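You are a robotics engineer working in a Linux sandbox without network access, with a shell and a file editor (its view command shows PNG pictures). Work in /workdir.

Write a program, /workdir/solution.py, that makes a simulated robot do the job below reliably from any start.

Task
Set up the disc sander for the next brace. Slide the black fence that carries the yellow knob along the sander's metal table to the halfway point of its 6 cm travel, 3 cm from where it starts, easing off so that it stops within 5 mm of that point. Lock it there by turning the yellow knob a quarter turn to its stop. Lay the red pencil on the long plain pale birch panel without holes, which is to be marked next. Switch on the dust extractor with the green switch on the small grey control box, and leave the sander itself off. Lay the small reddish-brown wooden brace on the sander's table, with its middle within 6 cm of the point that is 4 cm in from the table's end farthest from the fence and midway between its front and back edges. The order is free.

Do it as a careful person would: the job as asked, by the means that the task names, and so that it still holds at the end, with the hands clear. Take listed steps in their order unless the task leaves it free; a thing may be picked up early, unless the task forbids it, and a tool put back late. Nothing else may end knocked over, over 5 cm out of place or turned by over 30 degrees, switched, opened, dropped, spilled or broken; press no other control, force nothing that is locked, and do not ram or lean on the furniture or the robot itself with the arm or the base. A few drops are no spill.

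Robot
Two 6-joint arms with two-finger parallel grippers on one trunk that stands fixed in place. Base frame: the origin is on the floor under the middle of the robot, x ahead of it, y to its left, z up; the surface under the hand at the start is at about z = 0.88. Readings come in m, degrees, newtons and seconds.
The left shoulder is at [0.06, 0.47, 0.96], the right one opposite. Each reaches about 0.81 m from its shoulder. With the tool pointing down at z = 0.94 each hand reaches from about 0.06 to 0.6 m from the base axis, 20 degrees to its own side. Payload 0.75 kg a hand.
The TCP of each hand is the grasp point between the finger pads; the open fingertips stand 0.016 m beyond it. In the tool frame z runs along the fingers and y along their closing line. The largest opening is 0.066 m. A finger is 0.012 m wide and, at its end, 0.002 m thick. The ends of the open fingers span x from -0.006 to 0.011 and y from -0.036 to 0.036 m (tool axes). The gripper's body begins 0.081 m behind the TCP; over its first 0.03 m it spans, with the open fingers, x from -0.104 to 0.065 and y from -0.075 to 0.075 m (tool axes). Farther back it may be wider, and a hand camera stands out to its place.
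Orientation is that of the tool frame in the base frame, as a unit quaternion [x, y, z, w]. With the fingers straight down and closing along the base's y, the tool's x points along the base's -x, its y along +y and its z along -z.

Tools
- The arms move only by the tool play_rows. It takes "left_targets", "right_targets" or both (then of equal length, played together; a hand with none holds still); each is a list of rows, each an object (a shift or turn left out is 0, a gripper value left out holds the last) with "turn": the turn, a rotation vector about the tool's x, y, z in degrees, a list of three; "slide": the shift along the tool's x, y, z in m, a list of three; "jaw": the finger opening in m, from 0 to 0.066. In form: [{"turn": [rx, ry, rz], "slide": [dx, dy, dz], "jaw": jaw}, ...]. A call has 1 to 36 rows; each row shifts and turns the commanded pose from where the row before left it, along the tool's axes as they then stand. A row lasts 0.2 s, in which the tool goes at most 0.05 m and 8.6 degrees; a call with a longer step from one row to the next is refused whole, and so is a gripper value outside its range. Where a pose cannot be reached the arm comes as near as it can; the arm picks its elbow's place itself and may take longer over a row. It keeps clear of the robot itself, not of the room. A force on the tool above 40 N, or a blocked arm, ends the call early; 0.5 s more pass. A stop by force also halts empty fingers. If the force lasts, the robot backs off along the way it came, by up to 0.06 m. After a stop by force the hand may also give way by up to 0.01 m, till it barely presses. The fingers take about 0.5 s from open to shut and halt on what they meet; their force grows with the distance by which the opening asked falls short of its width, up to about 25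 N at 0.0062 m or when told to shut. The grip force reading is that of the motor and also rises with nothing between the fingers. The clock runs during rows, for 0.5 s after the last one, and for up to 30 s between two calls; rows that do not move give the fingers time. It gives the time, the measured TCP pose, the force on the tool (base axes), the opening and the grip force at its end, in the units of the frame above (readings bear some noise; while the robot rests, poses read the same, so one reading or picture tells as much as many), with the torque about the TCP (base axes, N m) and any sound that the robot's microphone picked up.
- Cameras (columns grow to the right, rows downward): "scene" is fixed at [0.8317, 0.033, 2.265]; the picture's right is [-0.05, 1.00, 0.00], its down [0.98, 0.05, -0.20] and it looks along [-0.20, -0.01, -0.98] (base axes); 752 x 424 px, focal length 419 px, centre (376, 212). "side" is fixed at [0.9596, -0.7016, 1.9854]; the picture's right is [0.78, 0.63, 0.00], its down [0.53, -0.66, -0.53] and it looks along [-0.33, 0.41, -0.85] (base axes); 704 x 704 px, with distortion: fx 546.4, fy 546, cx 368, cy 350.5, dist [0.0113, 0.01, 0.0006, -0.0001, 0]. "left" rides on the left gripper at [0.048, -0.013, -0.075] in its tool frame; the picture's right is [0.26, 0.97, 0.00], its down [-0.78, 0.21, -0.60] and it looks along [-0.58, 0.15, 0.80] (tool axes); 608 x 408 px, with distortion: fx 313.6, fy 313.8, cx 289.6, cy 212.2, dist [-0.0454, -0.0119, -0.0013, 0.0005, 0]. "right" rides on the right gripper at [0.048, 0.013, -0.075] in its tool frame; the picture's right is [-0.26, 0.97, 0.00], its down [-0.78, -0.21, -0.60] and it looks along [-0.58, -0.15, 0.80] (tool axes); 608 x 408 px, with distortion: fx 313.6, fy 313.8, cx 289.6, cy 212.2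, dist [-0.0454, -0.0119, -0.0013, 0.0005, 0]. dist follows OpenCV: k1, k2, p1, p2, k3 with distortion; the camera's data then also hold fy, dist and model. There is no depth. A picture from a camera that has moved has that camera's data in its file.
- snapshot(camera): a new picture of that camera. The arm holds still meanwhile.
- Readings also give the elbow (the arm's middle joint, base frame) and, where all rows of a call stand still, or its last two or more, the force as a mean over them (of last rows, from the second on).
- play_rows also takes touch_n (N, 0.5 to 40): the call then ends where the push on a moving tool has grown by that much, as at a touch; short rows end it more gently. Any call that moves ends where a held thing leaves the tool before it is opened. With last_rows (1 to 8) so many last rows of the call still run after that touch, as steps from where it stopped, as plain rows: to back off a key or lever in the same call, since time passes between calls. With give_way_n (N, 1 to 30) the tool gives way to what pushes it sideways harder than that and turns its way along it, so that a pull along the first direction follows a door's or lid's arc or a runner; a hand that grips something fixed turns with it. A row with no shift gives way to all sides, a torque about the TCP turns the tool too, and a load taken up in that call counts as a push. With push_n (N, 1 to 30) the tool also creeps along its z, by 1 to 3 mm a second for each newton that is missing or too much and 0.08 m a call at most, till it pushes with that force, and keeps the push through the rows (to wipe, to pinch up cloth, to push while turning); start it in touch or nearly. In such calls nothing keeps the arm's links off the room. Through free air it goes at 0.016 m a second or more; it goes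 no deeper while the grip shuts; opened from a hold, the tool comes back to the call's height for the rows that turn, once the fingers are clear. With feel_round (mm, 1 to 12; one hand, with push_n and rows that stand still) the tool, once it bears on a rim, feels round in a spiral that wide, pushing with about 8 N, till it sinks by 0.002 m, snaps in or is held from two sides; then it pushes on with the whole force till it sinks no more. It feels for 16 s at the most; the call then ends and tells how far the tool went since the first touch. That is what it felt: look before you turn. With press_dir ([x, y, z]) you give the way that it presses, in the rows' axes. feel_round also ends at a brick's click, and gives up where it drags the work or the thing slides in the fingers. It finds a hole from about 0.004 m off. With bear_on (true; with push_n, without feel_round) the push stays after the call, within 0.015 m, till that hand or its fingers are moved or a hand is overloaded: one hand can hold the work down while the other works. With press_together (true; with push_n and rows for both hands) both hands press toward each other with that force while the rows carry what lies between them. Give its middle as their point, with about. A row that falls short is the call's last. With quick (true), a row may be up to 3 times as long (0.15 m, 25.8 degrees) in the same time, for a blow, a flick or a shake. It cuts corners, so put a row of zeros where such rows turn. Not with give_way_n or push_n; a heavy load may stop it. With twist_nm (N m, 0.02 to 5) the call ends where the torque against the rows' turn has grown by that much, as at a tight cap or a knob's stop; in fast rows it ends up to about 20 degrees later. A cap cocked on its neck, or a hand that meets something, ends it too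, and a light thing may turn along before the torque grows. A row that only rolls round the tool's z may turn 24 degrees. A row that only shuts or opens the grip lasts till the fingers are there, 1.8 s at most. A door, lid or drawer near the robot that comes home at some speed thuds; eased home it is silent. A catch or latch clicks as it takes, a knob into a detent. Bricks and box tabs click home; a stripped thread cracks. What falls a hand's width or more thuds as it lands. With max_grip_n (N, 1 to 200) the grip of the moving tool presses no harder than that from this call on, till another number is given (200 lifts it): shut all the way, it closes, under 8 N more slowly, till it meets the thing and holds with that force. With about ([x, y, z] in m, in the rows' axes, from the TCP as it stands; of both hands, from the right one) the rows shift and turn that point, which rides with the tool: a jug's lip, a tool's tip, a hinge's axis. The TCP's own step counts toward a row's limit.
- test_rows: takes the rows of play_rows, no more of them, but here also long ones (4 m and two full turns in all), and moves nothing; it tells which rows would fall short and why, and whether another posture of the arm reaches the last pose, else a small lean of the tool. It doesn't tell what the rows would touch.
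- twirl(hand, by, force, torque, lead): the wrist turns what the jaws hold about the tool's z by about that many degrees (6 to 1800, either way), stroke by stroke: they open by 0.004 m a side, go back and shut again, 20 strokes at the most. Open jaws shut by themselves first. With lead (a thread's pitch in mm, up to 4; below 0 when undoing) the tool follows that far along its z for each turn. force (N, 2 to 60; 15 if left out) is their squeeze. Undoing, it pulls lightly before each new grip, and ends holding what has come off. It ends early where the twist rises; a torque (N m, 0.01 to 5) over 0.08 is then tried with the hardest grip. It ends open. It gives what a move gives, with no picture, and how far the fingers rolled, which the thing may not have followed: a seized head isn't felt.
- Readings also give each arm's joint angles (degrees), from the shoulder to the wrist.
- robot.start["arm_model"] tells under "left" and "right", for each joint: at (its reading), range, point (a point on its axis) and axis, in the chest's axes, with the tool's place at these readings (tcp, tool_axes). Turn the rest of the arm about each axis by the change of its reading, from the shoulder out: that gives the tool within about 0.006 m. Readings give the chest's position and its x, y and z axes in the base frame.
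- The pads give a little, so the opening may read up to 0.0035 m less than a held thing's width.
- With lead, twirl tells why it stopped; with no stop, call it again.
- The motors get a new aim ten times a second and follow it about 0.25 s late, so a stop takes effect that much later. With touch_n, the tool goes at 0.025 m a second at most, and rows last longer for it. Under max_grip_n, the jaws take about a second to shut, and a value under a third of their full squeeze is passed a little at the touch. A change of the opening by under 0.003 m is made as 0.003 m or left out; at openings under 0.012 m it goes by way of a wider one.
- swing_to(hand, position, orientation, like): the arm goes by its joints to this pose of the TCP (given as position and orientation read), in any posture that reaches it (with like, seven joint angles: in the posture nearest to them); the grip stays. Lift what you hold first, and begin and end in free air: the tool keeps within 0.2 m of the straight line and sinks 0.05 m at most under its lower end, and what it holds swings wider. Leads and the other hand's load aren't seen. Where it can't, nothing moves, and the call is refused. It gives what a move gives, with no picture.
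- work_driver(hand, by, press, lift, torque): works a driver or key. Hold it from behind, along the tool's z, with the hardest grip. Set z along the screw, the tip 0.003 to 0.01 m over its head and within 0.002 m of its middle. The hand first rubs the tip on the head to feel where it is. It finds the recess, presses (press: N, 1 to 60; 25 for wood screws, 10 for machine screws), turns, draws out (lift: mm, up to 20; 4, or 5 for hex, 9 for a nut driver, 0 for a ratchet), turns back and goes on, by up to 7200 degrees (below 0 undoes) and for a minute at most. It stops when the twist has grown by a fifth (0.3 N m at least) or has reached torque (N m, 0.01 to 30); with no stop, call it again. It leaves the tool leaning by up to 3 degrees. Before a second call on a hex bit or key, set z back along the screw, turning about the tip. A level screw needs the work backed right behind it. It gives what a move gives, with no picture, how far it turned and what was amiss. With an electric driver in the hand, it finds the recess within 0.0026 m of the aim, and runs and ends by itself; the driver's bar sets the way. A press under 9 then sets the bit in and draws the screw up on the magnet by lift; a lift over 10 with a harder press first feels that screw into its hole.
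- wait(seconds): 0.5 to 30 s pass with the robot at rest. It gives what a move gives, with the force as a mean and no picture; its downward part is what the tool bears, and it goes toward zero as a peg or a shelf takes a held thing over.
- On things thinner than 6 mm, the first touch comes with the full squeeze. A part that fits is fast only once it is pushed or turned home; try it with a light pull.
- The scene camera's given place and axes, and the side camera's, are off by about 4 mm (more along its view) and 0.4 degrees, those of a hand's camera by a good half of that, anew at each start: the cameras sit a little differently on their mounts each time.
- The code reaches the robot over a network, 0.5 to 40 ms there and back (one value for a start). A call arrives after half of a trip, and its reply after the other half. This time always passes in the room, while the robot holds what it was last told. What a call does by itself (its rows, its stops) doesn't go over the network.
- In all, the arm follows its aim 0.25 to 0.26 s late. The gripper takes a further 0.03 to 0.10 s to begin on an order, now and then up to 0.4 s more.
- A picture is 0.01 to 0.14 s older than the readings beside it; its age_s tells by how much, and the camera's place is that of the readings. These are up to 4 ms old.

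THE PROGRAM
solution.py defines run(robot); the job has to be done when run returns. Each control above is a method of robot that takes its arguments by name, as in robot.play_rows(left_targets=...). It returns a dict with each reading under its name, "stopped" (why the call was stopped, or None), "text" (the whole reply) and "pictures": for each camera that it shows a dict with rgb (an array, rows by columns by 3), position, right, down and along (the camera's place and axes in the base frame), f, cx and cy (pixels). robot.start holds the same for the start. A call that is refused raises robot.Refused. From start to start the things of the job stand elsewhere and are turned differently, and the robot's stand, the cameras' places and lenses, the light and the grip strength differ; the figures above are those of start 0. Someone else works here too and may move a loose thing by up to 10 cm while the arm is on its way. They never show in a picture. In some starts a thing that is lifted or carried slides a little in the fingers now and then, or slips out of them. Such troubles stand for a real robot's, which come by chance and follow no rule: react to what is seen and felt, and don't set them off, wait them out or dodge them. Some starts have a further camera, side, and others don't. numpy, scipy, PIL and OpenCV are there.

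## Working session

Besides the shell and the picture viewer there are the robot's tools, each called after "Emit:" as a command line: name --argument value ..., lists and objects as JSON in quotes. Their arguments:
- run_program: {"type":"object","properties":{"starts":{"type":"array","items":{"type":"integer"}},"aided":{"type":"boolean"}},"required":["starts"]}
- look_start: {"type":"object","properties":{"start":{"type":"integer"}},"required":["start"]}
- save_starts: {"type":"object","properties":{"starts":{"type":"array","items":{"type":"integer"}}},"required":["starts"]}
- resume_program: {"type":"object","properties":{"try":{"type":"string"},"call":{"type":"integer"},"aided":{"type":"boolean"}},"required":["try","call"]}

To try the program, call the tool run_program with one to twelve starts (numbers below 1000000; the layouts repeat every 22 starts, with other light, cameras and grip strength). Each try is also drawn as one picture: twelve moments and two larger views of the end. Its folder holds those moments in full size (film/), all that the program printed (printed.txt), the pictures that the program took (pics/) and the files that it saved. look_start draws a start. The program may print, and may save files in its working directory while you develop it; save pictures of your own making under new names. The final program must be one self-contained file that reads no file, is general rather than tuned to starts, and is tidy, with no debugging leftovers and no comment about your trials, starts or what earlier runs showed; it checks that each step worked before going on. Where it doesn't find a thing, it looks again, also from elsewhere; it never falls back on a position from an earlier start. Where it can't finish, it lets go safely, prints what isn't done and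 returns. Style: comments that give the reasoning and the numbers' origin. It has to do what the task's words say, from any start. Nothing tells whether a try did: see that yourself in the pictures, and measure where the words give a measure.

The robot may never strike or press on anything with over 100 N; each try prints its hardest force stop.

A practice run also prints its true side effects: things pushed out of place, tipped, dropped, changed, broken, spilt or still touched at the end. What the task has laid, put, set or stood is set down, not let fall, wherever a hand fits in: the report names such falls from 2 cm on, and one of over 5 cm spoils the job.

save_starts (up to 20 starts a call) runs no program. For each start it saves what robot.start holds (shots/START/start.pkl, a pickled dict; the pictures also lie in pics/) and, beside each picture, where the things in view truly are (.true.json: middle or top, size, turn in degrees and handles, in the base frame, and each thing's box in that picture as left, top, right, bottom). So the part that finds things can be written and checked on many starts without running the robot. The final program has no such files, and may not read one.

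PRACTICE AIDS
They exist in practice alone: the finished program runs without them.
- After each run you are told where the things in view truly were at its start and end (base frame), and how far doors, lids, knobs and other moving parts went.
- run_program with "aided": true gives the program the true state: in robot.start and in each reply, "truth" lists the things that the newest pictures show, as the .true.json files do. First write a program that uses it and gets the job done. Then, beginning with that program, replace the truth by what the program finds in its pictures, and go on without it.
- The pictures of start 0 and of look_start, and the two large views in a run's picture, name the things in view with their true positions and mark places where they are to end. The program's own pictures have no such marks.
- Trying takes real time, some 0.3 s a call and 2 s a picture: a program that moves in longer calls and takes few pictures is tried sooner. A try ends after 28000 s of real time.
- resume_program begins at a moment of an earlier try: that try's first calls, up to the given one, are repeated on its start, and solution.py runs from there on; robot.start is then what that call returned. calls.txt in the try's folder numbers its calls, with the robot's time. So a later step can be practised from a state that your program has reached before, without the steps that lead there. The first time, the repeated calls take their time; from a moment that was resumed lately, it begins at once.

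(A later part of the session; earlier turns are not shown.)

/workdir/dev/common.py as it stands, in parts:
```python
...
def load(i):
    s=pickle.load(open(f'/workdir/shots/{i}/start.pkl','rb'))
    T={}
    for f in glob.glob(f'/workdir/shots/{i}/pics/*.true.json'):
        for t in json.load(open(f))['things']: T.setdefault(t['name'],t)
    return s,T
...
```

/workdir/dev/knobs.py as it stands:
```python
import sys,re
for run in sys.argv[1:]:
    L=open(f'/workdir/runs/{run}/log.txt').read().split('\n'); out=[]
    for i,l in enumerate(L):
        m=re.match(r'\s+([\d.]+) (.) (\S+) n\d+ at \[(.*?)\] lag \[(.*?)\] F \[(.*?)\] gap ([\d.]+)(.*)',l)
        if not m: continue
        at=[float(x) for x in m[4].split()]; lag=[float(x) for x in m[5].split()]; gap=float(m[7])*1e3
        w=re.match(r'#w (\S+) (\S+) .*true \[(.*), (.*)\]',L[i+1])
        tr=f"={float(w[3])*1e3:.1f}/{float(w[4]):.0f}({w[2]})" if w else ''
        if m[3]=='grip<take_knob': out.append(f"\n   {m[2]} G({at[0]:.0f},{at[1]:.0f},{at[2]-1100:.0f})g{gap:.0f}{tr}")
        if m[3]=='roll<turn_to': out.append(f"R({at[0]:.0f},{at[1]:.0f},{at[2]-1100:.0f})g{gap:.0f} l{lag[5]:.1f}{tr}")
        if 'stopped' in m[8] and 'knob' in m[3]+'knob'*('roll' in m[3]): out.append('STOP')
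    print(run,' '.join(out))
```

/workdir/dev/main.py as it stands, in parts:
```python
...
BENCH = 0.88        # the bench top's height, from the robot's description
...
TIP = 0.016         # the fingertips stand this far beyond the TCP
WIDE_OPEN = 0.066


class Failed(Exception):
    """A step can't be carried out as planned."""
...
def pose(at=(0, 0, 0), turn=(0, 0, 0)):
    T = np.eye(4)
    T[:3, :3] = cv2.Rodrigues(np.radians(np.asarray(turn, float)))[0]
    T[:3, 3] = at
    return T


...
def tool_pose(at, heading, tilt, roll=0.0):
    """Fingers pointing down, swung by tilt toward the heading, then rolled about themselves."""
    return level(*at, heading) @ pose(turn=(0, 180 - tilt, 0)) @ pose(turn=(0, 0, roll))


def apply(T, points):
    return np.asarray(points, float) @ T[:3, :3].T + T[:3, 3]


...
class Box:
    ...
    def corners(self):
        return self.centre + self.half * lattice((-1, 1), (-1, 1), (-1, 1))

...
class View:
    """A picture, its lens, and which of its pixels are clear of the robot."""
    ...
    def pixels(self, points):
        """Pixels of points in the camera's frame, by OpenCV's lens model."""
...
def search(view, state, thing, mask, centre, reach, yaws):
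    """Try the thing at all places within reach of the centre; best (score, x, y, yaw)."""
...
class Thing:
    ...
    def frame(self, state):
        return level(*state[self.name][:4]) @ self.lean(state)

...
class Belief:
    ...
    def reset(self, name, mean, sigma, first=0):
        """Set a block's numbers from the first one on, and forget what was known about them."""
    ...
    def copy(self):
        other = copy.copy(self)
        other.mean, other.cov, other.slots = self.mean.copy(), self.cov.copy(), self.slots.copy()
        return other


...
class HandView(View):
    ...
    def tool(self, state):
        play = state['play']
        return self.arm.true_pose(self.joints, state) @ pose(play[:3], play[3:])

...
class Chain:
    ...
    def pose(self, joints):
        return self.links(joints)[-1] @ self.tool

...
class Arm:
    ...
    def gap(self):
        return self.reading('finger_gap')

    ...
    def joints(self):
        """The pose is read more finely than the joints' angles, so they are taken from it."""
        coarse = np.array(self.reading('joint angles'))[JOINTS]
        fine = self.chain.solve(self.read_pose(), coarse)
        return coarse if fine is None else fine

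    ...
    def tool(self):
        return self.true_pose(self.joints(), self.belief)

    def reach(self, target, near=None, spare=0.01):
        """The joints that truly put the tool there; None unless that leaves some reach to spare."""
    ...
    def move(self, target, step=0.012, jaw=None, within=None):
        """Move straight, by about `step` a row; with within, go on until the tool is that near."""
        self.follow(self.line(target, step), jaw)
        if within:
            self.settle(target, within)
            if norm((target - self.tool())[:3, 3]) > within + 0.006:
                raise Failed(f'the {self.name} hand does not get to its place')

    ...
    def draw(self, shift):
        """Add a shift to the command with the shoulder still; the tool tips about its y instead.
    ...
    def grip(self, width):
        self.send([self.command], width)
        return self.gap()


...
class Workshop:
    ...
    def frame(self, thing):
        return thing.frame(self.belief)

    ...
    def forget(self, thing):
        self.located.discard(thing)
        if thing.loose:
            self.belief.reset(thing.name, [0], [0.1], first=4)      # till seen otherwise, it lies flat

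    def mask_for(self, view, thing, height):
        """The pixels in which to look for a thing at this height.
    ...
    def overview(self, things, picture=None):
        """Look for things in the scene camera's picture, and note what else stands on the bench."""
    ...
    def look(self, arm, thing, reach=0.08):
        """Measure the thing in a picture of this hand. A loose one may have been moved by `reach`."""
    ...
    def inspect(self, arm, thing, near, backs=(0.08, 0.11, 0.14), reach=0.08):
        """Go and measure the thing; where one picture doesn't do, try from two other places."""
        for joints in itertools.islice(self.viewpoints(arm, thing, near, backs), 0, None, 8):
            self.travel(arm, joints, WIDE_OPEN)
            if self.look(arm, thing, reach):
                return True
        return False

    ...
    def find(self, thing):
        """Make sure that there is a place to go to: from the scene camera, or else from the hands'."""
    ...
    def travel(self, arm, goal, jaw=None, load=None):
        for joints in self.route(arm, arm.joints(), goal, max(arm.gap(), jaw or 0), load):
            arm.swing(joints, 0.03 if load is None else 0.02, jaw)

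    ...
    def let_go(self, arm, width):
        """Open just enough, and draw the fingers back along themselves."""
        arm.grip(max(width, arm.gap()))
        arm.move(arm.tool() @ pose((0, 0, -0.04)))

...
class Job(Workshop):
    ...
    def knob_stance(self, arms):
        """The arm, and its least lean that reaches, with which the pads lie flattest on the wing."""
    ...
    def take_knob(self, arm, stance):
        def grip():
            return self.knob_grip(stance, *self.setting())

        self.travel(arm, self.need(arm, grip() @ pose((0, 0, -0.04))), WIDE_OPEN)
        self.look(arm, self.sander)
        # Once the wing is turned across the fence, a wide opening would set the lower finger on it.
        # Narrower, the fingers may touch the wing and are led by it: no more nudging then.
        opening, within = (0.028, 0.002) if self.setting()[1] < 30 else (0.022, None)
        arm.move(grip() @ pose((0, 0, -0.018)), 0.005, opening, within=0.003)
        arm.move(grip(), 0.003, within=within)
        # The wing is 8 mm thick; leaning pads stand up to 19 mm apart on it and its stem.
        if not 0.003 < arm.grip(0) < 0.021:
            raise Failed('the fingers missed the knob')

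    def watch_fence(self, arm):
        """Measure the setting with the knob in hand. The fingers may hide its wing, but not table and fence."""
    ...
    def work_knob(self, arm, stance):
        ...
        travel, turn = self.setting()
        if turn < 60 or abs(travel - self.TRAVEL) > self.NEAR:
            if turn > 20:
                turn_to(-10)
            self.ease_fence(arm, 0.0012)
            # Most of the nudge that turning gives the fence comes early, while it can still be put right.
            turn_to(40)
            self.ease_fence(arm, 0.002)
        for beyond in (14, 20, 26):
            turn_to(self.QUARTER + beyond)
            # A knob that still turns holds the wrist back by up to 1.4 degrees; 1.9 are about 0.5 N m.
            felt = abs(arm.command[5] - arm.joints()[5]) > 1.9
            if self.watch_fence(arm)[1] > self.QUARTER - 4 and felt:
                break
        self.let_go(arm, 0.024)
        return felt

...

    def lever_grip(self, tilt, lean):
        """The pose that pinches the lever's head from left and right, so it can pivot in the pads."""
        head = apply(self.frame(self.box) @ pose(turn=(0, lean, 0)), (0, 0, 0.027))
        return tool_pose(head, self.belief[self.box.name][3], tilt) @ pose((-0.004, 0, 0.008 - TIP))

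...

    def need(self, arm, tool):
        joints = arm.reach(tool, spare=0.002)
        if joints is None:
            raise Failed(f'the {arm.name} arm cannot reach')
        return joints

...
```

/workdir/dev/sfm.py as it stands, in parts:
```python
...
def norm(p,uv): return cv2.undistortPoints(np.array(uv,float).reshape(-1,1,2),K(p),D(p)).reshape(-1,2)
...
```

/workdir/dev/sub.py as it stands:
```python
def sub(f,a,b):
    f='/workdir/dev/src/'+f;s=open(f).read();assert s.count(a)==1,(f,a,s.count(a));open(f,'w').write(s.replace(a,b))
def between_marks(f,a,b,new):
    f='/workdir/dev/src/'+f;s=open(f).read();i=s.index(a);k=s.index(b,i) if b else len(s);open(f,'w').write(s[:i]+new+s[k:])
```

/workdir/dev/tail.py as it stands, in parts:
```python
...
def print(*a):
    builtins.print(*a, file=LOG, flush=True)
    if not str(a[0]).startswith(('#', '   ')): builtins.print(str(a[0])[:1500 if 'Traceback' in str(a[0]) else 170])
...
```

```bash
cd /workdir/runs; grep -v '^   ' 027_start119/log.txt | cut -c1-190 | head -30; echo; grep -v '^   ' 027_start118/log.txt | cut -c1-190 | tail -32; echo; grep -B14 -A8 'held thing left' 027_start120/log.txt | cut -c1-190 | head -60
```

```text
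#1 r san ok q [0.87 0.88 0.88] sup [0.87 0.92 0.89] u 1.1 [ 483.3  -99.3 1100. ] [ 0.3 -0.1 -0.6] d [ 2.1 -5.6  5.8]  true 0.0 true 0.0
#2 r san ok q [0.83 0.06 0.06] sup [0.8  0.89 0.88] u 0.6 [ 484.1  -99.9 1100. ] [-0.  -0.1 -0.6] d [ 0.8 -0.4 -0.5]  true 0.0 true 0.0
#3 r san ok q [0.76 0.76 0.75] sup [0.82 0.73 0.84] u 1.2 [ 483.6 -100.7 1100. ] [-0.1 -0.  -0.8] d [ 0.4 -0.9 -0.2]  true 0.0 true 0.0
#4 r san ok q [0.76 0.76 0.76] sup [0.84 0.74 0.85] u 1.7 [ 482.4 -102.2 1100.1] [ 0.1 -0.1 -1. ] d [ 0.5 -0.5 -0.8]  true 0.0 true 0.0
#w -0.1 -1 sup [0.83 0.9  0.42] true [0.0, 0.6] gap 0.0124
#w 23.4 -2 sup [0.77 0.9  0.3 ] true [0.0236, 0.1] gap 0.0122
#w 27.9 -2 sup [0.76 0.9  0.36] true [0.0278, 0.2] gap 0.0124
#w 29.2 -2 sup [0.76 0.89 0.36] true [0.0292, 0.2] gap 0.0124
#w 28.9 40 sup [0.79 0.92 0.6 ] true [0.0298, 40.1] gap 0.0144
#w 30.3 86 sup [0.8  0.79 0.86] true [0.0299, 90.0] gap 0.0136
#5 r san ok q [0.81 0.81 0.81] sup [0.8  0.87 0.8 ] u 1.5 [ 482.7 -101.9 1100.1] [-0.2 30.4 89. ] d [ 1.  -1.1 -0.7]  true 0.0299 true 90.0
Trying to switch on the dust extractor: the switch is out of reach
Trying to switch on the dust extractor: the switch is out of reach
#6 r pan ok q [0.88 0.88 0.88] sup [0.88] u 0.5 [ 577.6 -488.2  889. ] [-1.6] d [5.3 1.2 2. ] 
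#7 r pen ok q [0.9 0.9 0.9 0.9] sup [0.91] u 1.1 [ 253.1 -503.1  883.7] [-77.9  -0. ] d [-0.3 -0.2  3.7]  true [0.253, -0.508, 0.884] 102.0
#8 r pen ok q [0.88 0.88 0.88 0.9 ] sup [0.9] u 1.7 [ 252.4 -501.3  883.5] [-78.2  -0. ] d [-1.4 -2.8  0. ]  true [0.253, -0.508, 0.884] 102.0
#9 r pen ok q [0.81 0.81 0.81 0.81] sup [0.81] u 0.4 [ 579.1 -491.4  892.9] [-76.6   0. ] d [ 4.6 -0.5  0.8]  true [0.579, -0.499, 0.893] 103.0
#10 r san ok q [0.78 0.23 0.22] sup [0.78 0.85 0.8 ] u 1.8 [ 482.3  -98.2 1100.5] [ 0.5 30.5 89.7] d [-1.3 -1.2 -0.2]  true 0.0299 true 90.0
#11 r bra ok q [0.87 0.59 0.59 0.59] sup [0.87] u 0.8 [ 438.  -496.4  895. ] [13.1  0. ] d [-4.   5.2  3.4]  true [0.438, -0.496, 0.895] -168.0
#12 r bra ok q [0.87 0.35 0.35 0.62] sup [0.87] u 0.7 [ 438.  -496.2  894.9] [13.1  0. ] d [-0.6 -0.1 -0.3]  true [0.438, -0.496, 0.895] -168.0
#h13 brace q [0.91 0.91 0.91] fit [-1.25 -0.57 -1.36 -0.67] true [-0.5  -1.64 -0.23]
#14 r bra ok q [0.87 0.38 0.38 0.44] sup [0.87] u 0.3 [ 488.9 -222.3 1077.4] [60.7 -0. ] d [-0.7 -0.8  1.3]  true [0.49, -0.223, 1.077] -120.0
Trying to switch on the dust extractor: the switch is out of reach
Trying to switch on the dust extractor: the switch is out of reach
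# still pencil
# still brace
Trying to switch on the dust extractor: the switch is out of reach
Trying to switch on the dust extractor: the switch is out of reach
# still pencil
# still brace

#w 31.6 42 sup [0.81 0.79 0.17] true [0.031, 38.3] gap 0.0087
#w 32.1 88 sup [0.83 0.87 0.73] true [0.0316, 90.0] gap 0.0152
#5 l san ok q [0.82 0.82 0.82] sup [0.81 0.86 0.83] u 0.5 [ 478.9   47.9 1100.1] [-0.7 32.4 89.1] d [0. 0. 0.]  true 0.0316 true 90.0
#6 l con ok q [0.72 0.72 0.72] sup [0.68 0.9 ] u 1.6 [591.5 269.  939.7] [-1.5 21.4] d [-3.9 -1.7  1.6]  true -22.0
#7 l con ok q [0.7  0.69 0.7  0.7  0.64] sup [0.66 0.9 ] u 2.7 [589.5 269.1 939.3] [-1.6 21. ] d [-0.1 -1.3  0.5]  true -22.0
#8 l con ok q [0.55 0.64 0.64 0.55 0.51] sup [0.61 0.86] u 3.1 [590.6 269.3 939.1] [-1.4 19.8] d [-2.2  0.5  1.2]  true -22.0
#9 l con ok q [0.73 0.73 0.73] sup [0.71 0.82] u 1.3 [590.4 269.1 939. ] [ -1.3 -15.7] d [ 0.8 -0.3  0.1]  true 22.0
#10 l con ok q [0.74 0.74 0.74] sup [0.73 0.84] u 2.2 [589.6 269.2 938.8] [ -1.6 -15.5] d [ 0.6 -0.9 -0.3]  true 22.0
#11 r pan ok q [0.87 0.87 0.87] sup [0.87] u 0.5 [ 574.7 -339.6  889. ] [-0.1] d [ 1.2 -5.3  2.8] 
#12 r pen ok q [0.83 0.83 0.83 0.83] sup [0.83] u 0.8 [ 312.3 -352.8  883.8] [52. -0.] d [-4.  -3.4  3.3]  true [0.31, -0.356, 0.884] 50.0
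#13 r pen ok q [0.81 0.81 0.81 0.79] sup [0.82] u 1.5 [ 311.7 -352.1  883.8] [50.7 -0. ] d [-2.8 -1.1  0.4]  true [0.31, -0.356, 0.884] 50.0
#14 r pen ok q [0.9 0.9 0.9 0.9] sup [0.9] u 0.7 [ 575.8 -339.6  892.8] [75.2 -0. ] d [-0.6 -1.7  2.4]  true [0.577, -0.346, 0.893] 75.0
#15 r san ok q [0.72 0.72 0.72] sup [0.78 0.84 0.74] u 3.6 [ 487.6   46.7 1101.5] [ 0.6 32.2 89.4] d [ 2.4 -1.3 -3.2]  true 0.0316 true 90.0
#16 r bra ok q [0.85 0.85 0.85 0.85] sup [0.85] u 1.7 [ 480.1 -353.3  895.4] [-83.1  -0. ] d [-3.1 -2.4 -4.4]  true [0.476, -0.355, 0.895] 96.0
#17 r bra NO q [0.2  0.05 0.05 0.03 0.01 0.39 0.34 0.43 0.32] sup [0.43] u 1.4 [ 480.1 -353.3  895.4] [-83.1  -0. ] d [0. 0. 0.]  true [0.468, -0.276, 0.895] 96.0
#18 r bra NO q [ 0.34 -0.42 -0.21  0.23  0.22  0.37  0.23  0.47  0.38] sup [0.47] u 0.8 [ 480.1 -353.3  895.4] [-83.1  -0. ] d [0. 0. 0.]  true [0.468, -0.276, 0.895] 96.0
#19 r bra NO q [0.25 0.26 0.26 0.59 0.59 0.37 0.16 0.48 0.5 ] sup [0.59] u 0.4 [ 480.1 -353.3  895.4] [-83.1  -0. ] d [0. 0. 0.]  true [0.468, -0.276, 0.895] 96.0
#20 r bra NO q [ 0.28 -0.08 -0.08  0.06  0.13  0.32  0.19  0.5   0.27] sup [0.51] u 1.6 [ 480.1 -353.3  895.4] [-83.1  -0. ] d [0. 0. 0.]  true [0.468, -0.276, 0.895] 96.0
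Trying to lay the brace on the sander's table: the brace does not show where it should be
#21 r san ok q [0.77 0.18 0.18] sup [0.75 0.85 0.8 ] u 1.1 [ 488.9   47.6 1101.1] [ 0.9 32.1 89.2] d [ 1.2 -1.   1.4]  true 0.0316 true 90.0
#22 r bra ok q [0.82 0.82 0.82 0.81] sup [0.83] u 1.6 [ 468.3 -273.8  894.5] [-83.5  -0. ] d [4.1 8.4 2.6]  true [0.468, -0.276, 0.895] 96.0
#23 r bra ok q [0.8  0.8  0.8  0.14] sup [0.8] u 1.1 [ 468.5 -273.9  894.6] [-83.6  -0. ] d [-0.4 -0.9 -0.7]  true [0.468, -0.276, 0.895] 96.0
Carrying the brace: the right arm was stopped: stopped in row 11 (right hand): the held thing left the tool; the commanded pose is now the measured one
Trying to lay the brace on the sander's table: the brace slipped out of the fingers
# still pencil
#24 r san ok q [0.77 0.07 0.07] sup [0.75 0.84 0.78] u 0.8 [ 489.7   48.1 1101.4] [ 1.  31.9 89. ] d [-0.1  0.6  0. ]  true 0.0316 true 90.0
#25 r bra ok q [0.83 0.83 0.83 0.83] sup [0.83] u 0.8 [ 451.2 -257.8  895.1] [53.7  0. ] d [-3.1 -0.7  1.7]  true [0.453, -0.259, 0.895] 53.0
#26 r bra ok q [0.82 0.82 0.82 0.83] sup [0.84] u 1.0 [ 452.3 -257.7  895. ] [53.4  0. ] d [-1.7 -1.8  0.9]  true [0.453, -0.259, 0.895] 53.0
#h27 brace q [0.85 0.84 0.84] fit [ 3.5   0.45 -8.58 -0.56] true [ 3.44  2.85 -7.45]
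#28 r bra ok q [0.82 0.45 0.46 0.5 ] sup [0.82] u 0.7 [ 501.2  -71.9 1078.3] [60.7 -0. ] d [-5.3 -2.6  5. ]  true [0.496, -0.075, 1.077] 61.0
# still pencil
# still brace

   50.3 l roll<turn_to n13 at [ 472.2  -29.3 1114.9] lag [ 0.5  0.1 -1.  -0.6 -0.2  0.1] F [  7. -13.  15.] gap 0.0087 
#w 27.8 44 sup [0.71 0.76 0.58] true [0.0273, 39.7] gap 0.0087
   52.0 l nudge<ease_fence n3 at [ 472.3  -29.2 1115. ] lag [ 0.4 -0.3 -0.2 -0.5 -0.7 -0.2] F [-1.  0.  6.] gap 0.0087 
#w 27.7 44 sup [0.7  0.75 0.59] true [0.0273, 39.8] gap 0.0087
   53.6 l nudge<ease_fence n3 at [ 472.2  -29.2 1114.9] lag [ 0.3 -0.6  0.2 -0.5 -0.8 -0.4] F [-11.  15.  -3.] gap 0.0087 
#w 27.6 44 sup [0.7  0.75 0.57] true [0.0272, 39.8] gap 0.0087
   55.2 l nudge<ease_fence n3 at [ 472.2  -29.3 1115. ] lag [ 0.2 -0.8  0.5 -0.7 -0.7 -0.4] F [-12.  17.  -4.] gap 0.0087 
#w 27.6 44 sup [0.72 0.76 0.58] true [0.0272, 39.7] gap 0.0087
   56.9 l nudge<ease_fence n3 at [ 472.4  -30.3 1115.3] lag [ 0.2 -0.7  0.1 -0.7 -0.2 -0.5] F [-15.  20.  -4.] gap 0.0087 
#w 28.3 44 sup [0.7  0.78 0.63] true [0.028, 39.7] gap 0.0087
   62.1 l roll<turn_to n21 at [ 466.6  -34.7 1114.3] lag [ 0.7 -0.4 -0.6 -0.2  0.8  1.7] F [-2. -3. 17.] gap 0.0122 
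#w 28.7 91 sup [0.83 0.85 0.82] true [0.0281, 90.0] gap 0.0122
   63.7 l roll<turn_to n3 at [ 460.7  -39.  1119.2] lag [ 1.4 -0.5 -1.2 -0.2  1.2  0.8] F [-9.  8. -2.] gap 0.0 
#w 29.0 87 sup [0.88 0.83 0.77] true [0.0281, 85.6] gap 0.0
   65.5 l roll<turn_to n2 at [ 460.8  -41.1 1111.2] lag [ 1.4 -0.  -0.5 -0.   0.5  2.9] F [-1.  0. -1.] gap 0.0 stopped in row 1 (left hand): the held thing left the tool; the commanded pose
Trying to set and lock the fence: the left arm was stopped: stopped in row 1 (left hand): the held thing left the tool; the commanded pose is now the measured one
   66.4 l grip<let_go n1 at [ 457.9  -42.7 1110.5] lag [ 0.3 -0.1  0.3  0.  -0.1  0.2] F [-3.  2. -1.] gap 0.024 
   68.0 l move<let_go n5 at [ 436.9  -15.2 1148.9] lag [-0.2  1.1  0.3  0.3 -0.8 -0.3] F [ 15. -19.   7.] gap 0.024 
   73.8 l swing<travel n18 at [ 302.8  460.3 1152.9] lag [-2.   0.3  0.8  1.7 -1.  -1.7] F [13.  0.  7.] gap 0.066 
   79.7 l swing<travel n15 at [ 386.8   62.7 1176.5] lag [ 0.   0.4  0.4 -0.2  0.8  0.2] F [-10.  12.  -9.] gap 0.066 
#5 l san ok q [0.76 0.75 0.75] sup [0.75 0.85 0.77] u 2.3 [ 478.9  -10.1 1100. ] [-0.9 29.  63.6] d [-1.   0.4 -0.6]  true 0.0281 true 60.2
   83.9 l swing<travel n12 at [ 439.5   40.6 1144.6] lag [ 0.2  0.1  1.  -0.1  0.3  0.4] F [-11.  12.  -7.] gap 0.066 
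#6 l san ok q [0.8 0.8 0.8] sup [0.79 0.87 0.83] u 1.2 [ 478.6  -10.  1100. ] [-1.1 29.  63. ] d [ 0.2 -0.6  1.1]  true 0.0281 true 60.2
   86.7 l swing<travel n7 at [ 440.9   20.7 1118. ] lag [-0.1  0.3  0.   0.3  0.5 -0.5] F [-0. -0.  6.] gap 0.066 
```

```bash
cd /workdir/dev; cat t_stance.py common.py; ls /workdir/runs/027_start119 /workdir/runs/027_start119/pics | head -60 | tr '\n' ' '
```

```text
import pickle, numpy as np
from main import *
class R: pass
r=R(); r.start=pickle.load(open('/workdir/shots/3/start.pkl','rb'))
job=Job(r)
for dy in (0.05,0,-0.05,-0.1,-0.15):
    job.belief.reset('sander',(0.483,0.049+dy,1.10,0,0,0),(.001,)*6)
    knob=job.frame(job.sander)[:3,3]; out=[]
    for arm in job.arms:
      for spare in (0.028,0.02):
        x,y,_=knob-arm.chain.shoulder; h=np.degrees(np.arctan2(y,x)); fr=wrap(h+45,180)-45
        for tilt in range(10,80):
            g=[job.knob_grip((h,tilt,fr),a,b) for a,b in ((0,0),(.03,0),(.03,105))]
            js=[arm.reach(x,spare=spare) for x in g]
            if all(j is not None for j in js): out.append((arm.name,spare,round(h),tilt,int(js[1][4]))); break
    print(dy,out)
import pickle,json,glob,numpy as np,cv2
def load(i):
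    s=pickle.load(open(f'/workdir/shots/{i}/start.pkl','rb'))
    T={}
    for f in glob.glob(f'/workdir/shots/{i}/pics/*.true.json'):
        for t in json.load(open(f))['things']: T.setdefault(t['name'],t)
    return s,T
def save(p,rgb): cv2.imwrite(p,cv2.cvtColor(np.ascontiguousarray(rgb),cv2.COLOR_RGB2BGR))
def grid(ims,n):
    h=max(i.shape[0] for i in ims); w=max(i.shape[1] for i in ims)
    ims=[np.pad(i,((0,h-i.shape[0]),(0,w-i.shape[1]),(0,0))) for i in ims]
    while len(ims)%n: ims.append(np.zeros_like(ims[0]))
    return np.vstack([np.hstack(ims[k:k+n]) for k in range(0,len(ims),n)])
/workdir/runs/027_start119: calls.txt film film.png fit_001.jpg fit_002.jpg fit_003.jpg fit_004.jpg fit_005.jpg fit_006.jpg fit_007.jpg fit_008.jpg fit_009.jpg fit_010.jpg fit_011.jpg fit_012.jpg fit_014.jpg held_013.jpg log.pkl log.txt pics printed.txt solution.py  /workdir/runs/027_start119/pics: 000_left.json 000_left.png 000_right.json 000_right.png 000_scene.json 000_scene.png 000_side.json 000_side.png 003_right.json 003_right.png 005_right.json 005_right.png 008_right.json 008_right.png 010_right.json 010_right.png 018_right.json 018_right.png 021_right.json 021_right.png 023_right.json 023_right.png 025_right.json 025_right.png 028_right.json 028_right.png 030_right.json 030_right.png 035_right.json 035_right.png 046_right.json 046_right.png 049_right.json 049_right.png 051_right.json 
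```

```bash
cd /workdir/dev; python knobs.py $(cd ../runs; ls -d 027_* 020_*); cat > t_lever.py <<'E'
import pickle,types,numpy as np
from main import *
s=pickle.load(open('/workdir/shots/9/start.pkl','rb'))
job=Job(types.SimpleNamespace(start=s,Refused=KeyError));job.overview(job.things,s['pictures']['scene'])
print(job.belief['control box'])
for dy in (0.05,0,-.05,-.15,-.2):
  job.belief.reset('control box',(0.6,0.27+dy,.94,0,22),(.001,)*5)
  arm=job.arms[0]
  for off in (0,-10,-20,-30):
    out=[]
    for tilt in range(10,70,10):
        head = apply(job.frame(job.box) @ pose(turn=(0, 22, 0)), (0, 0, 0.027))
        T=tool_pose(head, off, tilt) @ pose((-0.004, 0, 0.008 - TIP))
        j=arm.reach(T,spare=0.0)
        out.append(f"{tilt}:{(arm.chain.span-norm(apply(T,arm.chain.wrist)-arm.chain.shoulder))*1e3:4.0f} w{'--' if j is None else int(j[4])}/{'--' if j is None else int(j[3])}")
    print(dy,off,*out)
E
python t_lever.py
```

```text
020_start11 
   l G(476,6,8)g17=4.9/0(0) R(474,-23,11)g9 l-0.6=32.3/40(44) R(474,-18,9)g16 l2.9=28.9/90(88)
020_start15 
   l G(476,1,9)g14=6.5/0(1) R(476,-26,9)g9 l-0.3=32.6/39(40) R(476,-22,7)g15 l3.1=30.8/90(91)
020_start4 
   l G(488,61,8)g16=2.9/0(1) R(488,30,12)g8 l-0.4=29.8/39(38) R(482,26,13)g15 l3.1=29.7/90(89)
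027_start110 
   l G(480,54,6)g17=2.4/-0(1) R(479,23,6)g10 l0.7=32.2/34(33) R(478,27,5)g18 l1.7=29.2/90(89) R(478,28,5)g18 l1.6=29.2/90(89) R(479,28,5)g19 l2.7=29.3/90(89)
027_start111 
   l G(477,43,7)g16=2.4/0(1) R(477,13,9)g10 l-0.1=30.6/39(42) R(473,11,12)g15 l3.2=30.7/90(88)
027_start112 
   l G(479,6,8)g17=5.4/0(0) R(478,-22,12)g9 l-0.1=32.1/40(44) R(475,-19,10)g16 l2.3=29.5/90(88)
027_start113 
   l G(476,5,8)g17=4.6/0(1) R(474,-23,10)g9 l0.0=31.4/39(43) R(472,-25,10)g16 l2.4=31.4/90(88)
027_start114 
   l G(480,57,6)g16=1.5/-0(1) R(479,24,4)g10 l0.9=33.8/35(40) R(480,31,5)g17 l1.0=30.4/86(85) R(480,32,5)g17 l1.3=30.4/90(89) R(481,32,4)g18 l1.8=30.4/90(89) 
   l G(479,26,6)g16 R(479,25,7)g18 l2.0=30.4/90(88)
027_start115 
   l G(483,8,11)g14=7.5/0(1) R(482,-15,10)g9 l-0.4=30.3/40(40) R(483,-12,8)g16 l2.6=29.8/90(89)
027_start116 
   l G(473,1,6)g18=3.9/1(0) R(471,-27,10)g9 l-0.6=31.5/40(44) R(471,-22,9)g16 l2.4=28.7/90(89)
027_start117 
   l G(479,2,6)g18=3.4/1(0) R(477,-29,14)g9 l-0.0=32.4/40(44) R(472,-28,12)g15 l1.3=28.3/90(89) R(470,-28,14)g13 l0.7=28.3/90(89) R(469,-29,14)g12 l0.8=28.3/90(89) 
   l G(475,-31,6)g19 R(474,-32,7)g21 l2.2=28.3/90(89)
027_start118 
   l G(476,51,9)g15=2.3/0(1) R(475,20,11)g9 l-0.3=31.0/38(42) R(471,18,13)g15 l2.9=31.6/90(88)
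027_start119 
   r G(480,-105,8)g12=0.0/1(-1) R(479,-136,8)g14 l-0.9=29.8/40(40) R(478,-135,8)g14 l-2.0=29.9/90(86)
027_start120 
   l G(475,-7,9)g17=7.5/1(0) R(472,-29,15)g9 l0.1=27.3/40(44) R(467,-35,14)g12 l1.7=28.1/90(91) R(461,-39,19)g0 l0.8=28.1/86(87) R(461,-41,11)g0 l2.9 STOP 
   l G(472,-35,4)g13 R(469,-38,6)g21 l3.7=28.2/90(88)
[ 0.60166667  0.12666667  0.94        8.         22.        ]
0.05 0 10:  27 w84/-2 20:  62 w66/-6 30:  96 w50/-11 40: 130 w35/-21 50: 162 w23/-43 60: 189 w18/-88
0.05 -10 10:  28 w83/0 20:  64 w65/-2 30: 100 w48/-4 40: 135 w31/-8 50: 168 w15/-20 60: 197 w--/--
0.05 -20 10:  28 w83/0 20:  64 w65/2 30: 100 w48/3 40: 135 w31/7 50: 168 w15/18 60: 197 w--/--
0.05 -30 10:  27 w84/2 20:  62 w66/6 30:  97 w50/11 40: 130 w35/21 50: 162 w22/43 60: 190 w18/89
0 0 10:  12 w89/-3 20:  46 w70/-7 30:  79 w53/-14 40: 112 w39/-25 50: 142 w28/-46 60: 169 w24/-81
0 -10 10:  14 w88/-1 20:  49 w68/-4 30:  84 w50/-7 40: 119 w34/-14 50: 151 w19/-31 60: 180 w--/--
0 -20 10:  14 w88/0 20:  50 w67/0 30:  86 w49/0 40: 121 w32/0 50: 154 w16/0 60: 183 w--/--
0 -30 10:  14 w88/1 20:  49 w68/4 30:  85 w50/7 40: 119 w34/14 50: 151 w19/31 60: 180 w--/--
-0.05 0 10:  -6 w--/-- 20:  26 w75/-9 30:  58 w58/-16 40:  90 w44/-27 50: 119 w34/-46 60: 144 w29/-75
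-0.05 -10 10:  -5 w--/-- 20:  30 w73/-5 30:  65 w54/-10 40:  99 w38/-18 50: 130 w24/-37 60: 157 w17/-79
-0.05 -20 10:  -4 w--/-- 20:  32 w71/-1 30:  68 w52/-3 40: 103 w35/-6 50: 136 w18/-14 60: 164 w--/--
-0.05 -30 10:  -4 w--/-- 20:  32 w71/2 30:  68 w52/4 40: 103 w35/7 50: 135 w19/17 60: 164 w--/--
-0.15 0 10: -54 w--/-- 20: -24 w--/-- 30:   6 w76/-18 40:  35 w58/-28 50:  61 w46/-44 60:  83 w40/-64
-0.15 -10 10: -51 w--/-- 20: -18 w--/-- 30:  15 w68/-13 40:  47 w50/-22 50:  76 w36/-38 60: 101 w28/-65
-0.15 -20 10: -49 w--/-- 20: -14 w--/-- 30:  21 w64/-8 40:  55 w44/-14 50:  86 w28/-26 60: 113 w16/-60
-0.15 -30 10: -49 w--/-- 20: -13 w--/-- 30:  23 w62/-1 40:  58 w42/-2 50:  90 w24/-6 60: 118 w--/--
-0.2 0 10: -82 w--/-- 20: -53 w--/-- 30: -24 w--/-- 40:   3 w71/-27 50:  27 w55/-41 60:  48 w47/-59
-0.2 -10 10: -79 w--/-- 20: -46 w--/-- 30: -15 w--/-- 40:  16 w59/-23 50:  44 w44/-37 60:  68 w34/-59
-0.2 -20 10: -77 w--/-- 20: -42 w--/-- 30:  -8 w--/-- 40:  25 w52/-15 50:  56 w35/-28 60:  82 w22/-54
-0.2 -30 10: -76 w--/-- 20: -40 w--/-- 30:  -4 w--/-- 40:  31 w48/-6 50:  62 w29/-12 60:  90 w--/--
```

```bash
cd /workdir/runs/027_start118; python - <<'E'
import cv2,numpy as np
ims=[cv2.imread(f'fit_{n:03d}.jpg') for n in (16,17,18,19,20,22)]
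cv2.imwrite('/workdir/pics/a.png',np.vstack([np.hstack(ims[:3]),np.hstack(ims[3:])]))
E
```

```text
(no output)
```

View /workdir/pics/a.png

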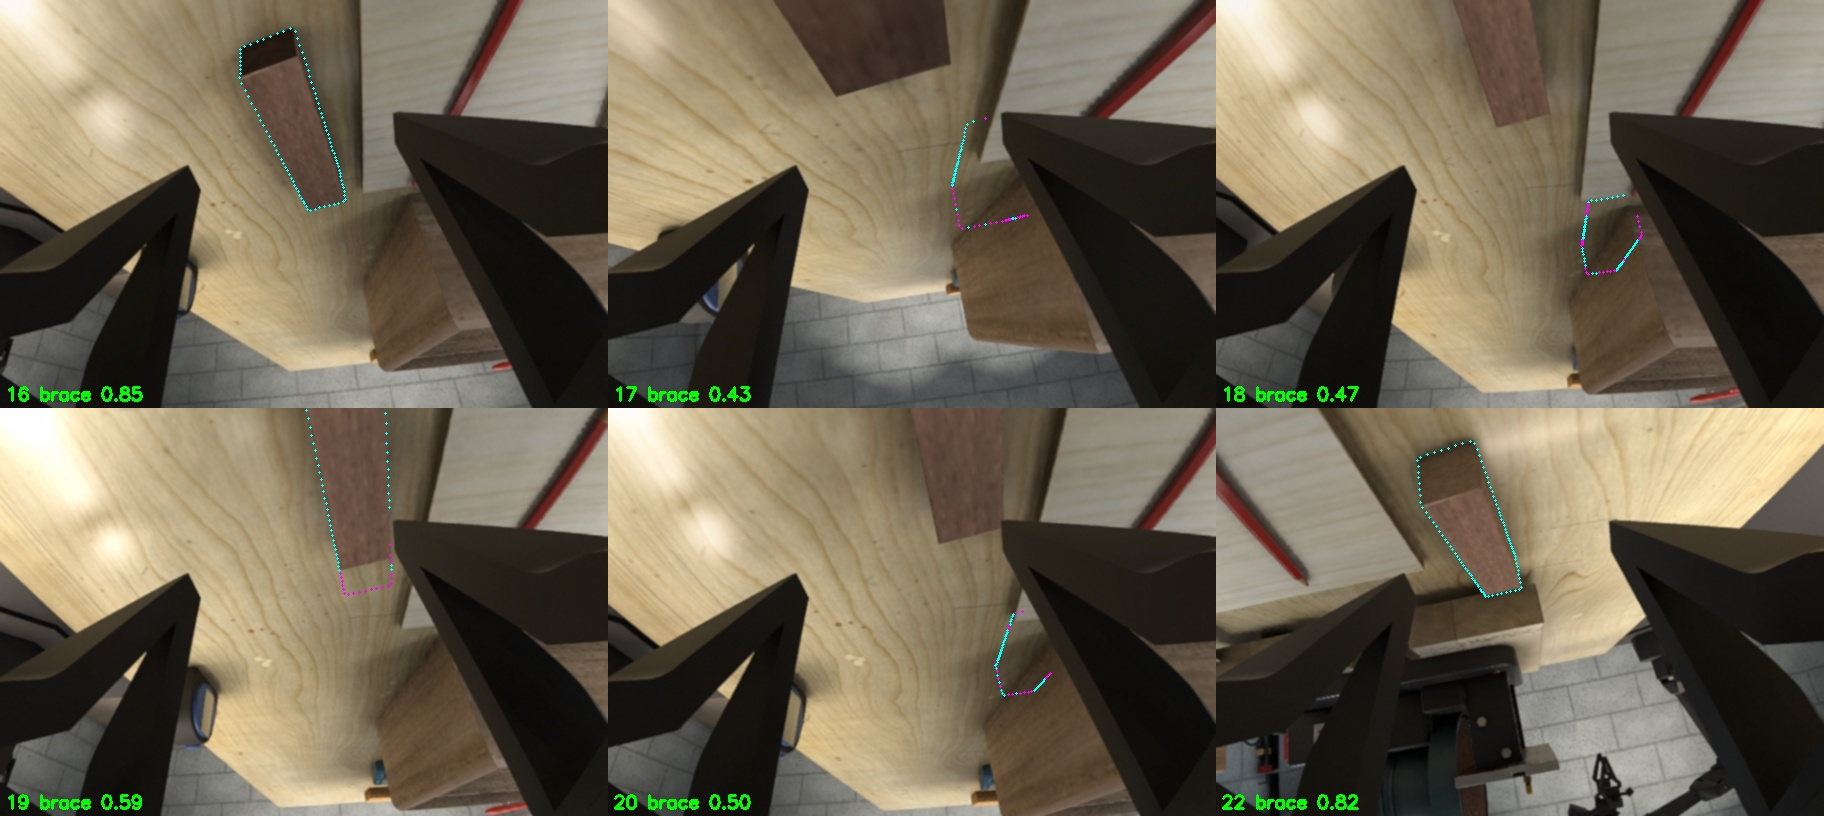

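```bash
cd /workdir/dev; python - <<'E'
from sub import *
between_marks('p7.py','    def lever_grip(self, tilt, lean):','    def need(self, arm, tool):','''    def lever_grip(self, stance, lean):
        """The pose that pinches the lever's round head from left and right, so it can pivot in the pads."""
        slant, tilt = stance
        head = apply(self.frame(self.box) @ pose(turn=(0, lean, 0)), (0, 0, 0.027))
        return tool_pose(head, self.belief[self.box.name][3] + slant, tilt) @ pose((-0.004, 0, 0.008 - TIP))

    def lever_stance(self, arms):
        """The arm that reaches with the least lean, and as square to the box as it can."""
        stances = sorted(itertools.product((0, -10, 10, -20, 20, -30, 30), range(10, 60, 2)),
                         key=lambda stance: abs(stance[0]) + stance[1])
        # Pulling takes reach to spare: near full stretch, friction alone reads like a hard push.
        for spare, stance, arm in itertools.product((0.05, 0.03), stances, arms):
            if arm.reach(self.lever_grip(stance, self.box.OFF), spare=spare) is not None:
                return arm, stance
        self.forget(self.box)
        raise Failed('the switch is out of reach')

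    def switch_on(self):
        self.find(self.box)
        arm, stance = self.lever_stance(self.arms)
        for _ in range(4):
            # From straight ahead the lever's lean hardly shows, so it is also seen from the side.
            upright = self.lever_grip(stance, 0)
            views = [self.inspect(arm, self.box, upright @ pose(turn=(0, 0, roll))) for roll in (70, 0)]
            if not any(views):
                self.forget(self.box)
                raise Failed('the control box does not show clearly')
            lean = self.belief[self.box.name][4]
            if lean < 0:        # it rests only at its two stops
                return
            stance = self.lever_stance([arm])[1]
            self.travel(arm, self.need(arm, self.lever_grip(stance, lean) @ pose((0, 0, -0.04))), WIDE_OPEN)
            self.look(arm, self.box)
            arm.move(self.lever_grip(stance, lean), 0.005, jaw=0.03, within=0.002)
            if arm.grip(0) > EMPTY:
                self.belief.reset(self.box.name, [0], [22], first=4)
                start, front = arm.tool(), -self.frame(self.box)[:3, 0]
                # It snaps home past the middle of its 20 mm stroke; a stiff one holds the soft arm back.
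                for stroke in (0.02, 0.006, 0.006, 0.006):
                    arm.draw(stroke * front)
                    if (arm.tool() - start)[:3, 3] @ front > 0.015:
                        break
            self.let_go(arm, 0.03)
        raise Failed('the lever does not stay on')

''')
sub('p7.py','''            # A knob that still turns holds the wrist back by up to 1.4 degrees; 1.9 are about 0.5 N m.
            felt = abs(arm.command[5] - arm.joints()[5]) > 1.9
            if self.watch_fence(arm)[1] > self.QUARTER - 4 and felt:
                break
''','''            # A knob that still turns holds the wrist back by up to 1.4 degrees; 1.6 are about 0.4 N m.
            felt = abs(arm.command[5] - arm.joints()[5]) > 1.6
            if self.watch_fence(arm)[1] > self.QUARTER - 4 and felt:
                break
            # Against the stop the wing prises the pads apart. If they close instead, they are riding off it.
            if arm.gap() < widest - 0.0015:
                break
            widest = max(widest, arm.gap())
''')
sub('p7.py','''        for beyond in (14, 20, 26):
''','''        widest = 0.008      # the wing's thickness
        for beyond in (14, 20, 26):
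''')
sub('p7.py','''        if not 0.003 < arm.grip(0) < 0.021:''','''        if not EMPTY < arm.grip(0) < 0.021:''')
sub('p1.py','''WIDE_OPEN = 0.066
''','''WIDE_OPEN = 0.066
EMPTY = 0.002       # a smaller opening holds nothing; the thinnest thing, the pencil, reads 4 mm or more
''')
sub('p6.py','''        """Open just enough, and draw the fingers back along themselves."""
        arm.grip(max(width, arm.gap()))
''','''        """Open just enough, and draw the fingers back along themselves. Empty ones could push what they missed."""
        if arm.gap() > EMPTY:
            arm.grip(max(width, arm.gap()))
''')
E
./build.sh tail.py; cat > t_box.py <<'E'
import pickle,types,numpy as np,glob,sys
from main import *
np.set_printoptions(suppress=True,linewidth=200,precision=3)
fs=[f'/workdir/shots/{i}/start.pkl' for i in range(40)]+glob.glob('/workdir/runs/027*/log.pkl')
for f in fs:
    s=pickle.load(open(f,'rb')); s=s.get('start',s)
    job=Job(types.SimpleNamespace(start=s,Refused=KeyError));job.overview(job.things[:3],s['pictures']['scene'])
    a,st=job.lever_stance(job.arms); b,ks=job.knob_stance(job.arms)
    print(f.split('/')[-2],job.belief['control box'][[0,1,3]],a.name,st,'| san yaw',job.belief['sander'][3],b.name,np.round(ks),'| pan',job.belief['panel'][3])
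E
python t_box.py
```

```text
0 [ 0.598  0.258 -1.333] left (0, 22) | san yaw 3.4 left [-46.  42. -49.] | pan -1.0666666666666669
1 [0.61  0.26  5.067] left (0, 26) | san yaw 1.0 left [-45.  42. -46.] | pan 0.0
2 [0.599 0.223 3.733] left (0, 28) | san yaw 1.5333333333333332 left [-48.  48. -49.] | pan -1.0666666666666669
3 [0.591 0.221 1.867] left (0, 26) | san yaw 1.5333333333333332 left [-48.  48. -50.] | pan -1.0666666666666669
4 [ 0.608  0.277 -0.533] left (0, 24) | san yaw 1.7999999999999998 left [-44.  40. -46.] | pan -1.6
5 [ 0.602  0.215 -2.4  ] left (0, 30) | san yaw 1.8 left [-48.  48. -50.] | pan 0.0
6 [ 0.594  0.224 -4.   ] left (0, 26) | san yaw 1.6 left [-48.  48. -50.] | pan -2.4000000000000004
7 [  0.591   0.221 -13.6  ] left (0, 24) | san yaw 0.46666666666666656 left [-49.  48. -49.] | pan -0.5333333333333337
8 [0.598 0.268 1.6  ] left (0, 22) | san yaw 1.7999999999999998 left [-45.  40. -47.] | pan -1.3333333333333341
9 [0.602 0.127 8.   ] left (0, 52) | san yaw 2.4000000000000004 right [42. 28. 40.] | pan -0.5333333333333334
10 [0.602 0.215 0.   ] left (0, 30) | san yaw 2.8666666666666663 left [-49.  50. -52.] | pan -1.8666666666666676
11 [0.587 0.233 6.133] left (0, 24) | san yaw 2.0666666666666664 left [-48.  46. -50.] | pan -0.5333333333333334
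12 [  0.598   0.277 -12.8  ] left (0, 20) | san yaw -2.8 left [-45.  38. -42.] | pan -1.6
13 [0.603 0.274 0.8  ] left (0, 22) | san yaw 1.5333333333333332 left [-44.  40. -46.] | pan -0.26666666666666705
14 [ 0.595  0.272 -0.267] left (0, 20) | san yaw 1.5999999999999999 left [-45.  40. -46.] | pan -1.8666666666666676
15 [0.596 0.215 8.   ] left (0, 30) | san yaw 1.2666666666666664 left [-48.  48. -50.] | pan -0.5333333333333337
16 [0.602 0.227 4.267] left (0, 28) | san yaw 2.0666666666666664 left [-48.  48. -50.] | pan -0.8000000000000003
17 [ 0.597  0.216 -2.133] left (0, 28) | san yaw 1.2666666666666666 left [-49.  50. -50.] | pan 0.0
18 [0.597 0.27  0.533] left (0, 22) | san yaw 1.8 left [-45.  40. -47.] | pan -1.0666666666666669
19 [ 0.594  0.214 -0.533] left (0, 28) | san yaw 2.333333333333333 left [-48.  50. -51.] | pan -3.7333333333333334
20 [0.602 0.314 0.8  ] left (0, 18) | san yaw 2.0666666666666664 left [-41.  34. -43.] | pan 0.0
21 [0.597 0.319 4.533] left (0, 18) | san yaw 2.1333333333333333 left [-41.  32. -43.] | pan 0.5333333333333332
22 [0.599 0.271 2.4  ] left (0, 22) | san yaw 2.4 left [-45.  40. -47.] | pan -0.5333333333333334
23 [  0.595   0.273 -18.133] left (0, 20) | san yaw 2.0666666666666664 left [-45.  40. -47.] | pan -2.4000000000000004
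24 [ 0.601  0.212 -5.6  ] left (0, 28) | san yaw 2.333333333333333 left [-48.  48. -51.] | pan -1.3333333333333341
25 [ 0.593  0.213 -1.333] left (0, 28) | san yaw 3.133333333333333 left [-49.  48. -52.] | pan 0.2666666666666657
26 [0.583 0.266 1.867] left (0, 18) | san yaw 1.5333333333333332 left [-46.  38. -48.] | pan 1.0666666666666664
27 [0.6   0.223 4.   ] left (0, 30) | san yaw 2.0666666666666664 left [-47.  48. -50.] | pan -2.666666666666667
28 [ 0.607  0.215 -1.867] left (0, 30) | san yaw -0.40000000000000036 left [-48.  50. -48.] | pan 1.0666666666666664
29 [ 0.597  0.225 -0.267] left (0, 28) | san yaw 2.333333333333333 left [-48.  48. -51.] | pan -1.0666666666666669
30 [0.596 0.266 4.   ] left (0, 22) | san yaw 1.0 left [-45.  40. -46.] | pan -0.8000000000000003
31 [ 0.604  0.121 -0.533] left (0, 48) | san yaw 2.4 right [41. 28. 38.] | pan -0.8000000000000007
32 [ 0.6    0.219 -1.6  ] left (0, 28) | san yaw 1.5333333333333332 left [-48.  50. -50.] | pan -1.6
33 [0.601 0.224 1.6  ] left (0, 28) | san yaw 0.46666666666666656 left [-47.  48. -48.] | pan -0.5333333333333337
34 [0.591 0.264 0.533] left (0, 20) | san yaw 4.533333333333333 left [-46.  38. -50.] | pan -1.3333333333333341
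35 [0.605 0.271 1.867] left (0, 24) | san yaw 2.5999999999999996 left [-44.  40. -47.] | pan 0.0
36 [0.591 0.276 8.   ] left (0, 20) | san yaw 1.3333333333333335 left [-45.  38. -46.] | pan 0.5333333333333332
37 [0.608 0.22  8.267] left (0, 32) | san yaw 1.5333333333333332 left [-47.  50. -49.] | pan -0.8000000000000003
38 [ 0.605  0.218 -0.267] left (0, 30) | san yaw 1.2666666666666666 left [-48.  50. -50.] | pan -0.8000000000000003
39 [0.602 0.207 6.933] left (0, 32) | san yaw 1.2666666666666666 right [  47.   42. -134.] | pan -1.6
027_start114 [  0.601   0.275 -20.8  ] left (0, 20) | san yaw -2.2666666666666666 left [-45.  38. -43.] | pan -1.0666666666666669
027_start113 [0.603 0.225 1.067] left (0, 28) | san yaw 1.2666666666666666 left [-48.  48. -49.] | pan -2.1333333333333337
027_start116 [0.587 0.22  5.6  ] left (0, 26) | san yaw 2.9333333333333336 left [-49.  48. -51.] | pan -0.5333333333333334
027_start118 [0.592 0.272 0.8  ] left (0, 20) | san yaw 0.7333333333333333 left [-45.  40. -46.] | pan -1.6
027_start110 [ 0.592  0.264 -0.8  ] left (0, 20) | san yaw -2.8 left [-46.  38. -43.] | pan -1.6
027_start117 [0.594 0.222 2.933] left (0, 28) | san yaw 1.2666666666666664 left [-48.  48. -50.] | pan -1.0666666666666669
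027_start112 [ 0.591  0.224 -2.133] left (0, 26) | san yaw 1.2666666666666666 left [-48.  46. -49.] | pan -0.5333333333333337
027_start120 [ 0.597  0.208 -0.267] left (0, 30) | san yaw 2.0666666666666664 left [-49.  50. -51.] | pan -0.5333333333333337
027_start111 [0.597 0.267 0.533] left (0, 22) | san yaw 2.4000000000000004 left [-45.  42. -48.] | pan -0.5333333333333334Traceback (most recent call last):
  File "/workdir/dev/t_box.py", line 8, in <module>
    a,st=job.lever_stance(job.arms); b,ks=job.knob_stance(job.arms)
         ~~~~~~~~~~~~~~~~^^^^^^^^^^
  File "/workdir/dev/main.py", line 1498, in lever_stance
    raise Failed('the switch is out of reach')
main.Failed: the switch is out of reach
```

```bash
cd /workdir/dev; cat > t_box2.py <<'E'
import pickle,types,numpy as np,glob,sys
from main import *
np.set_printoptions(suppress=True,linewidth=200,precision=3)
s=pickle.load(open('/workdir/runs/027_start119/log.pkl','rb'))['start']
job=Job(types.SimpleNamespace(start=s,Refused=KeyError));job.overview(job.things,s['pictures']['scene'])
print(job.belief['control box'],[t.name for t in job.located])
v=View(s['pictures']['scene']); im=np.ascontiguousarray(s['pictures']['scene']['rgb']).copy()
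tc=inv(v.given_pose)
print(search(v,job.belief,job.box,job.mask_for(v,job.box,BENCH),job.middle,job.extent,job.box.yaws))
print(search(v,job.belief,job.box,job.mask_for(v,job.box,BENCH),np.array([.6,.12]),.03,job.box.yaws))
im=cv2.resize(im,None,fx=2.5,fy=2.5,interpolation=cv2.INTER_CUBIC)
for p in v.pixels(apply(tc@job.frame(job.box),job.box.case.corners())): cv2.circle(im,tuple(map(int,p*2.5)),3,(255,0,255),-1)
cv2.imwrite('/workdir/pics/a.png',im[...,::-1])
E
python t_box2.py
```

```text
[ 0.799  0.398  0.94  29.067 22.   ] ['pencil', 'panel', 'brace', 'sander', 'control box']
[ 0.605  0.799  0.398 29.067]
[  0.719   0.597   0.132 -25.6  ]
```

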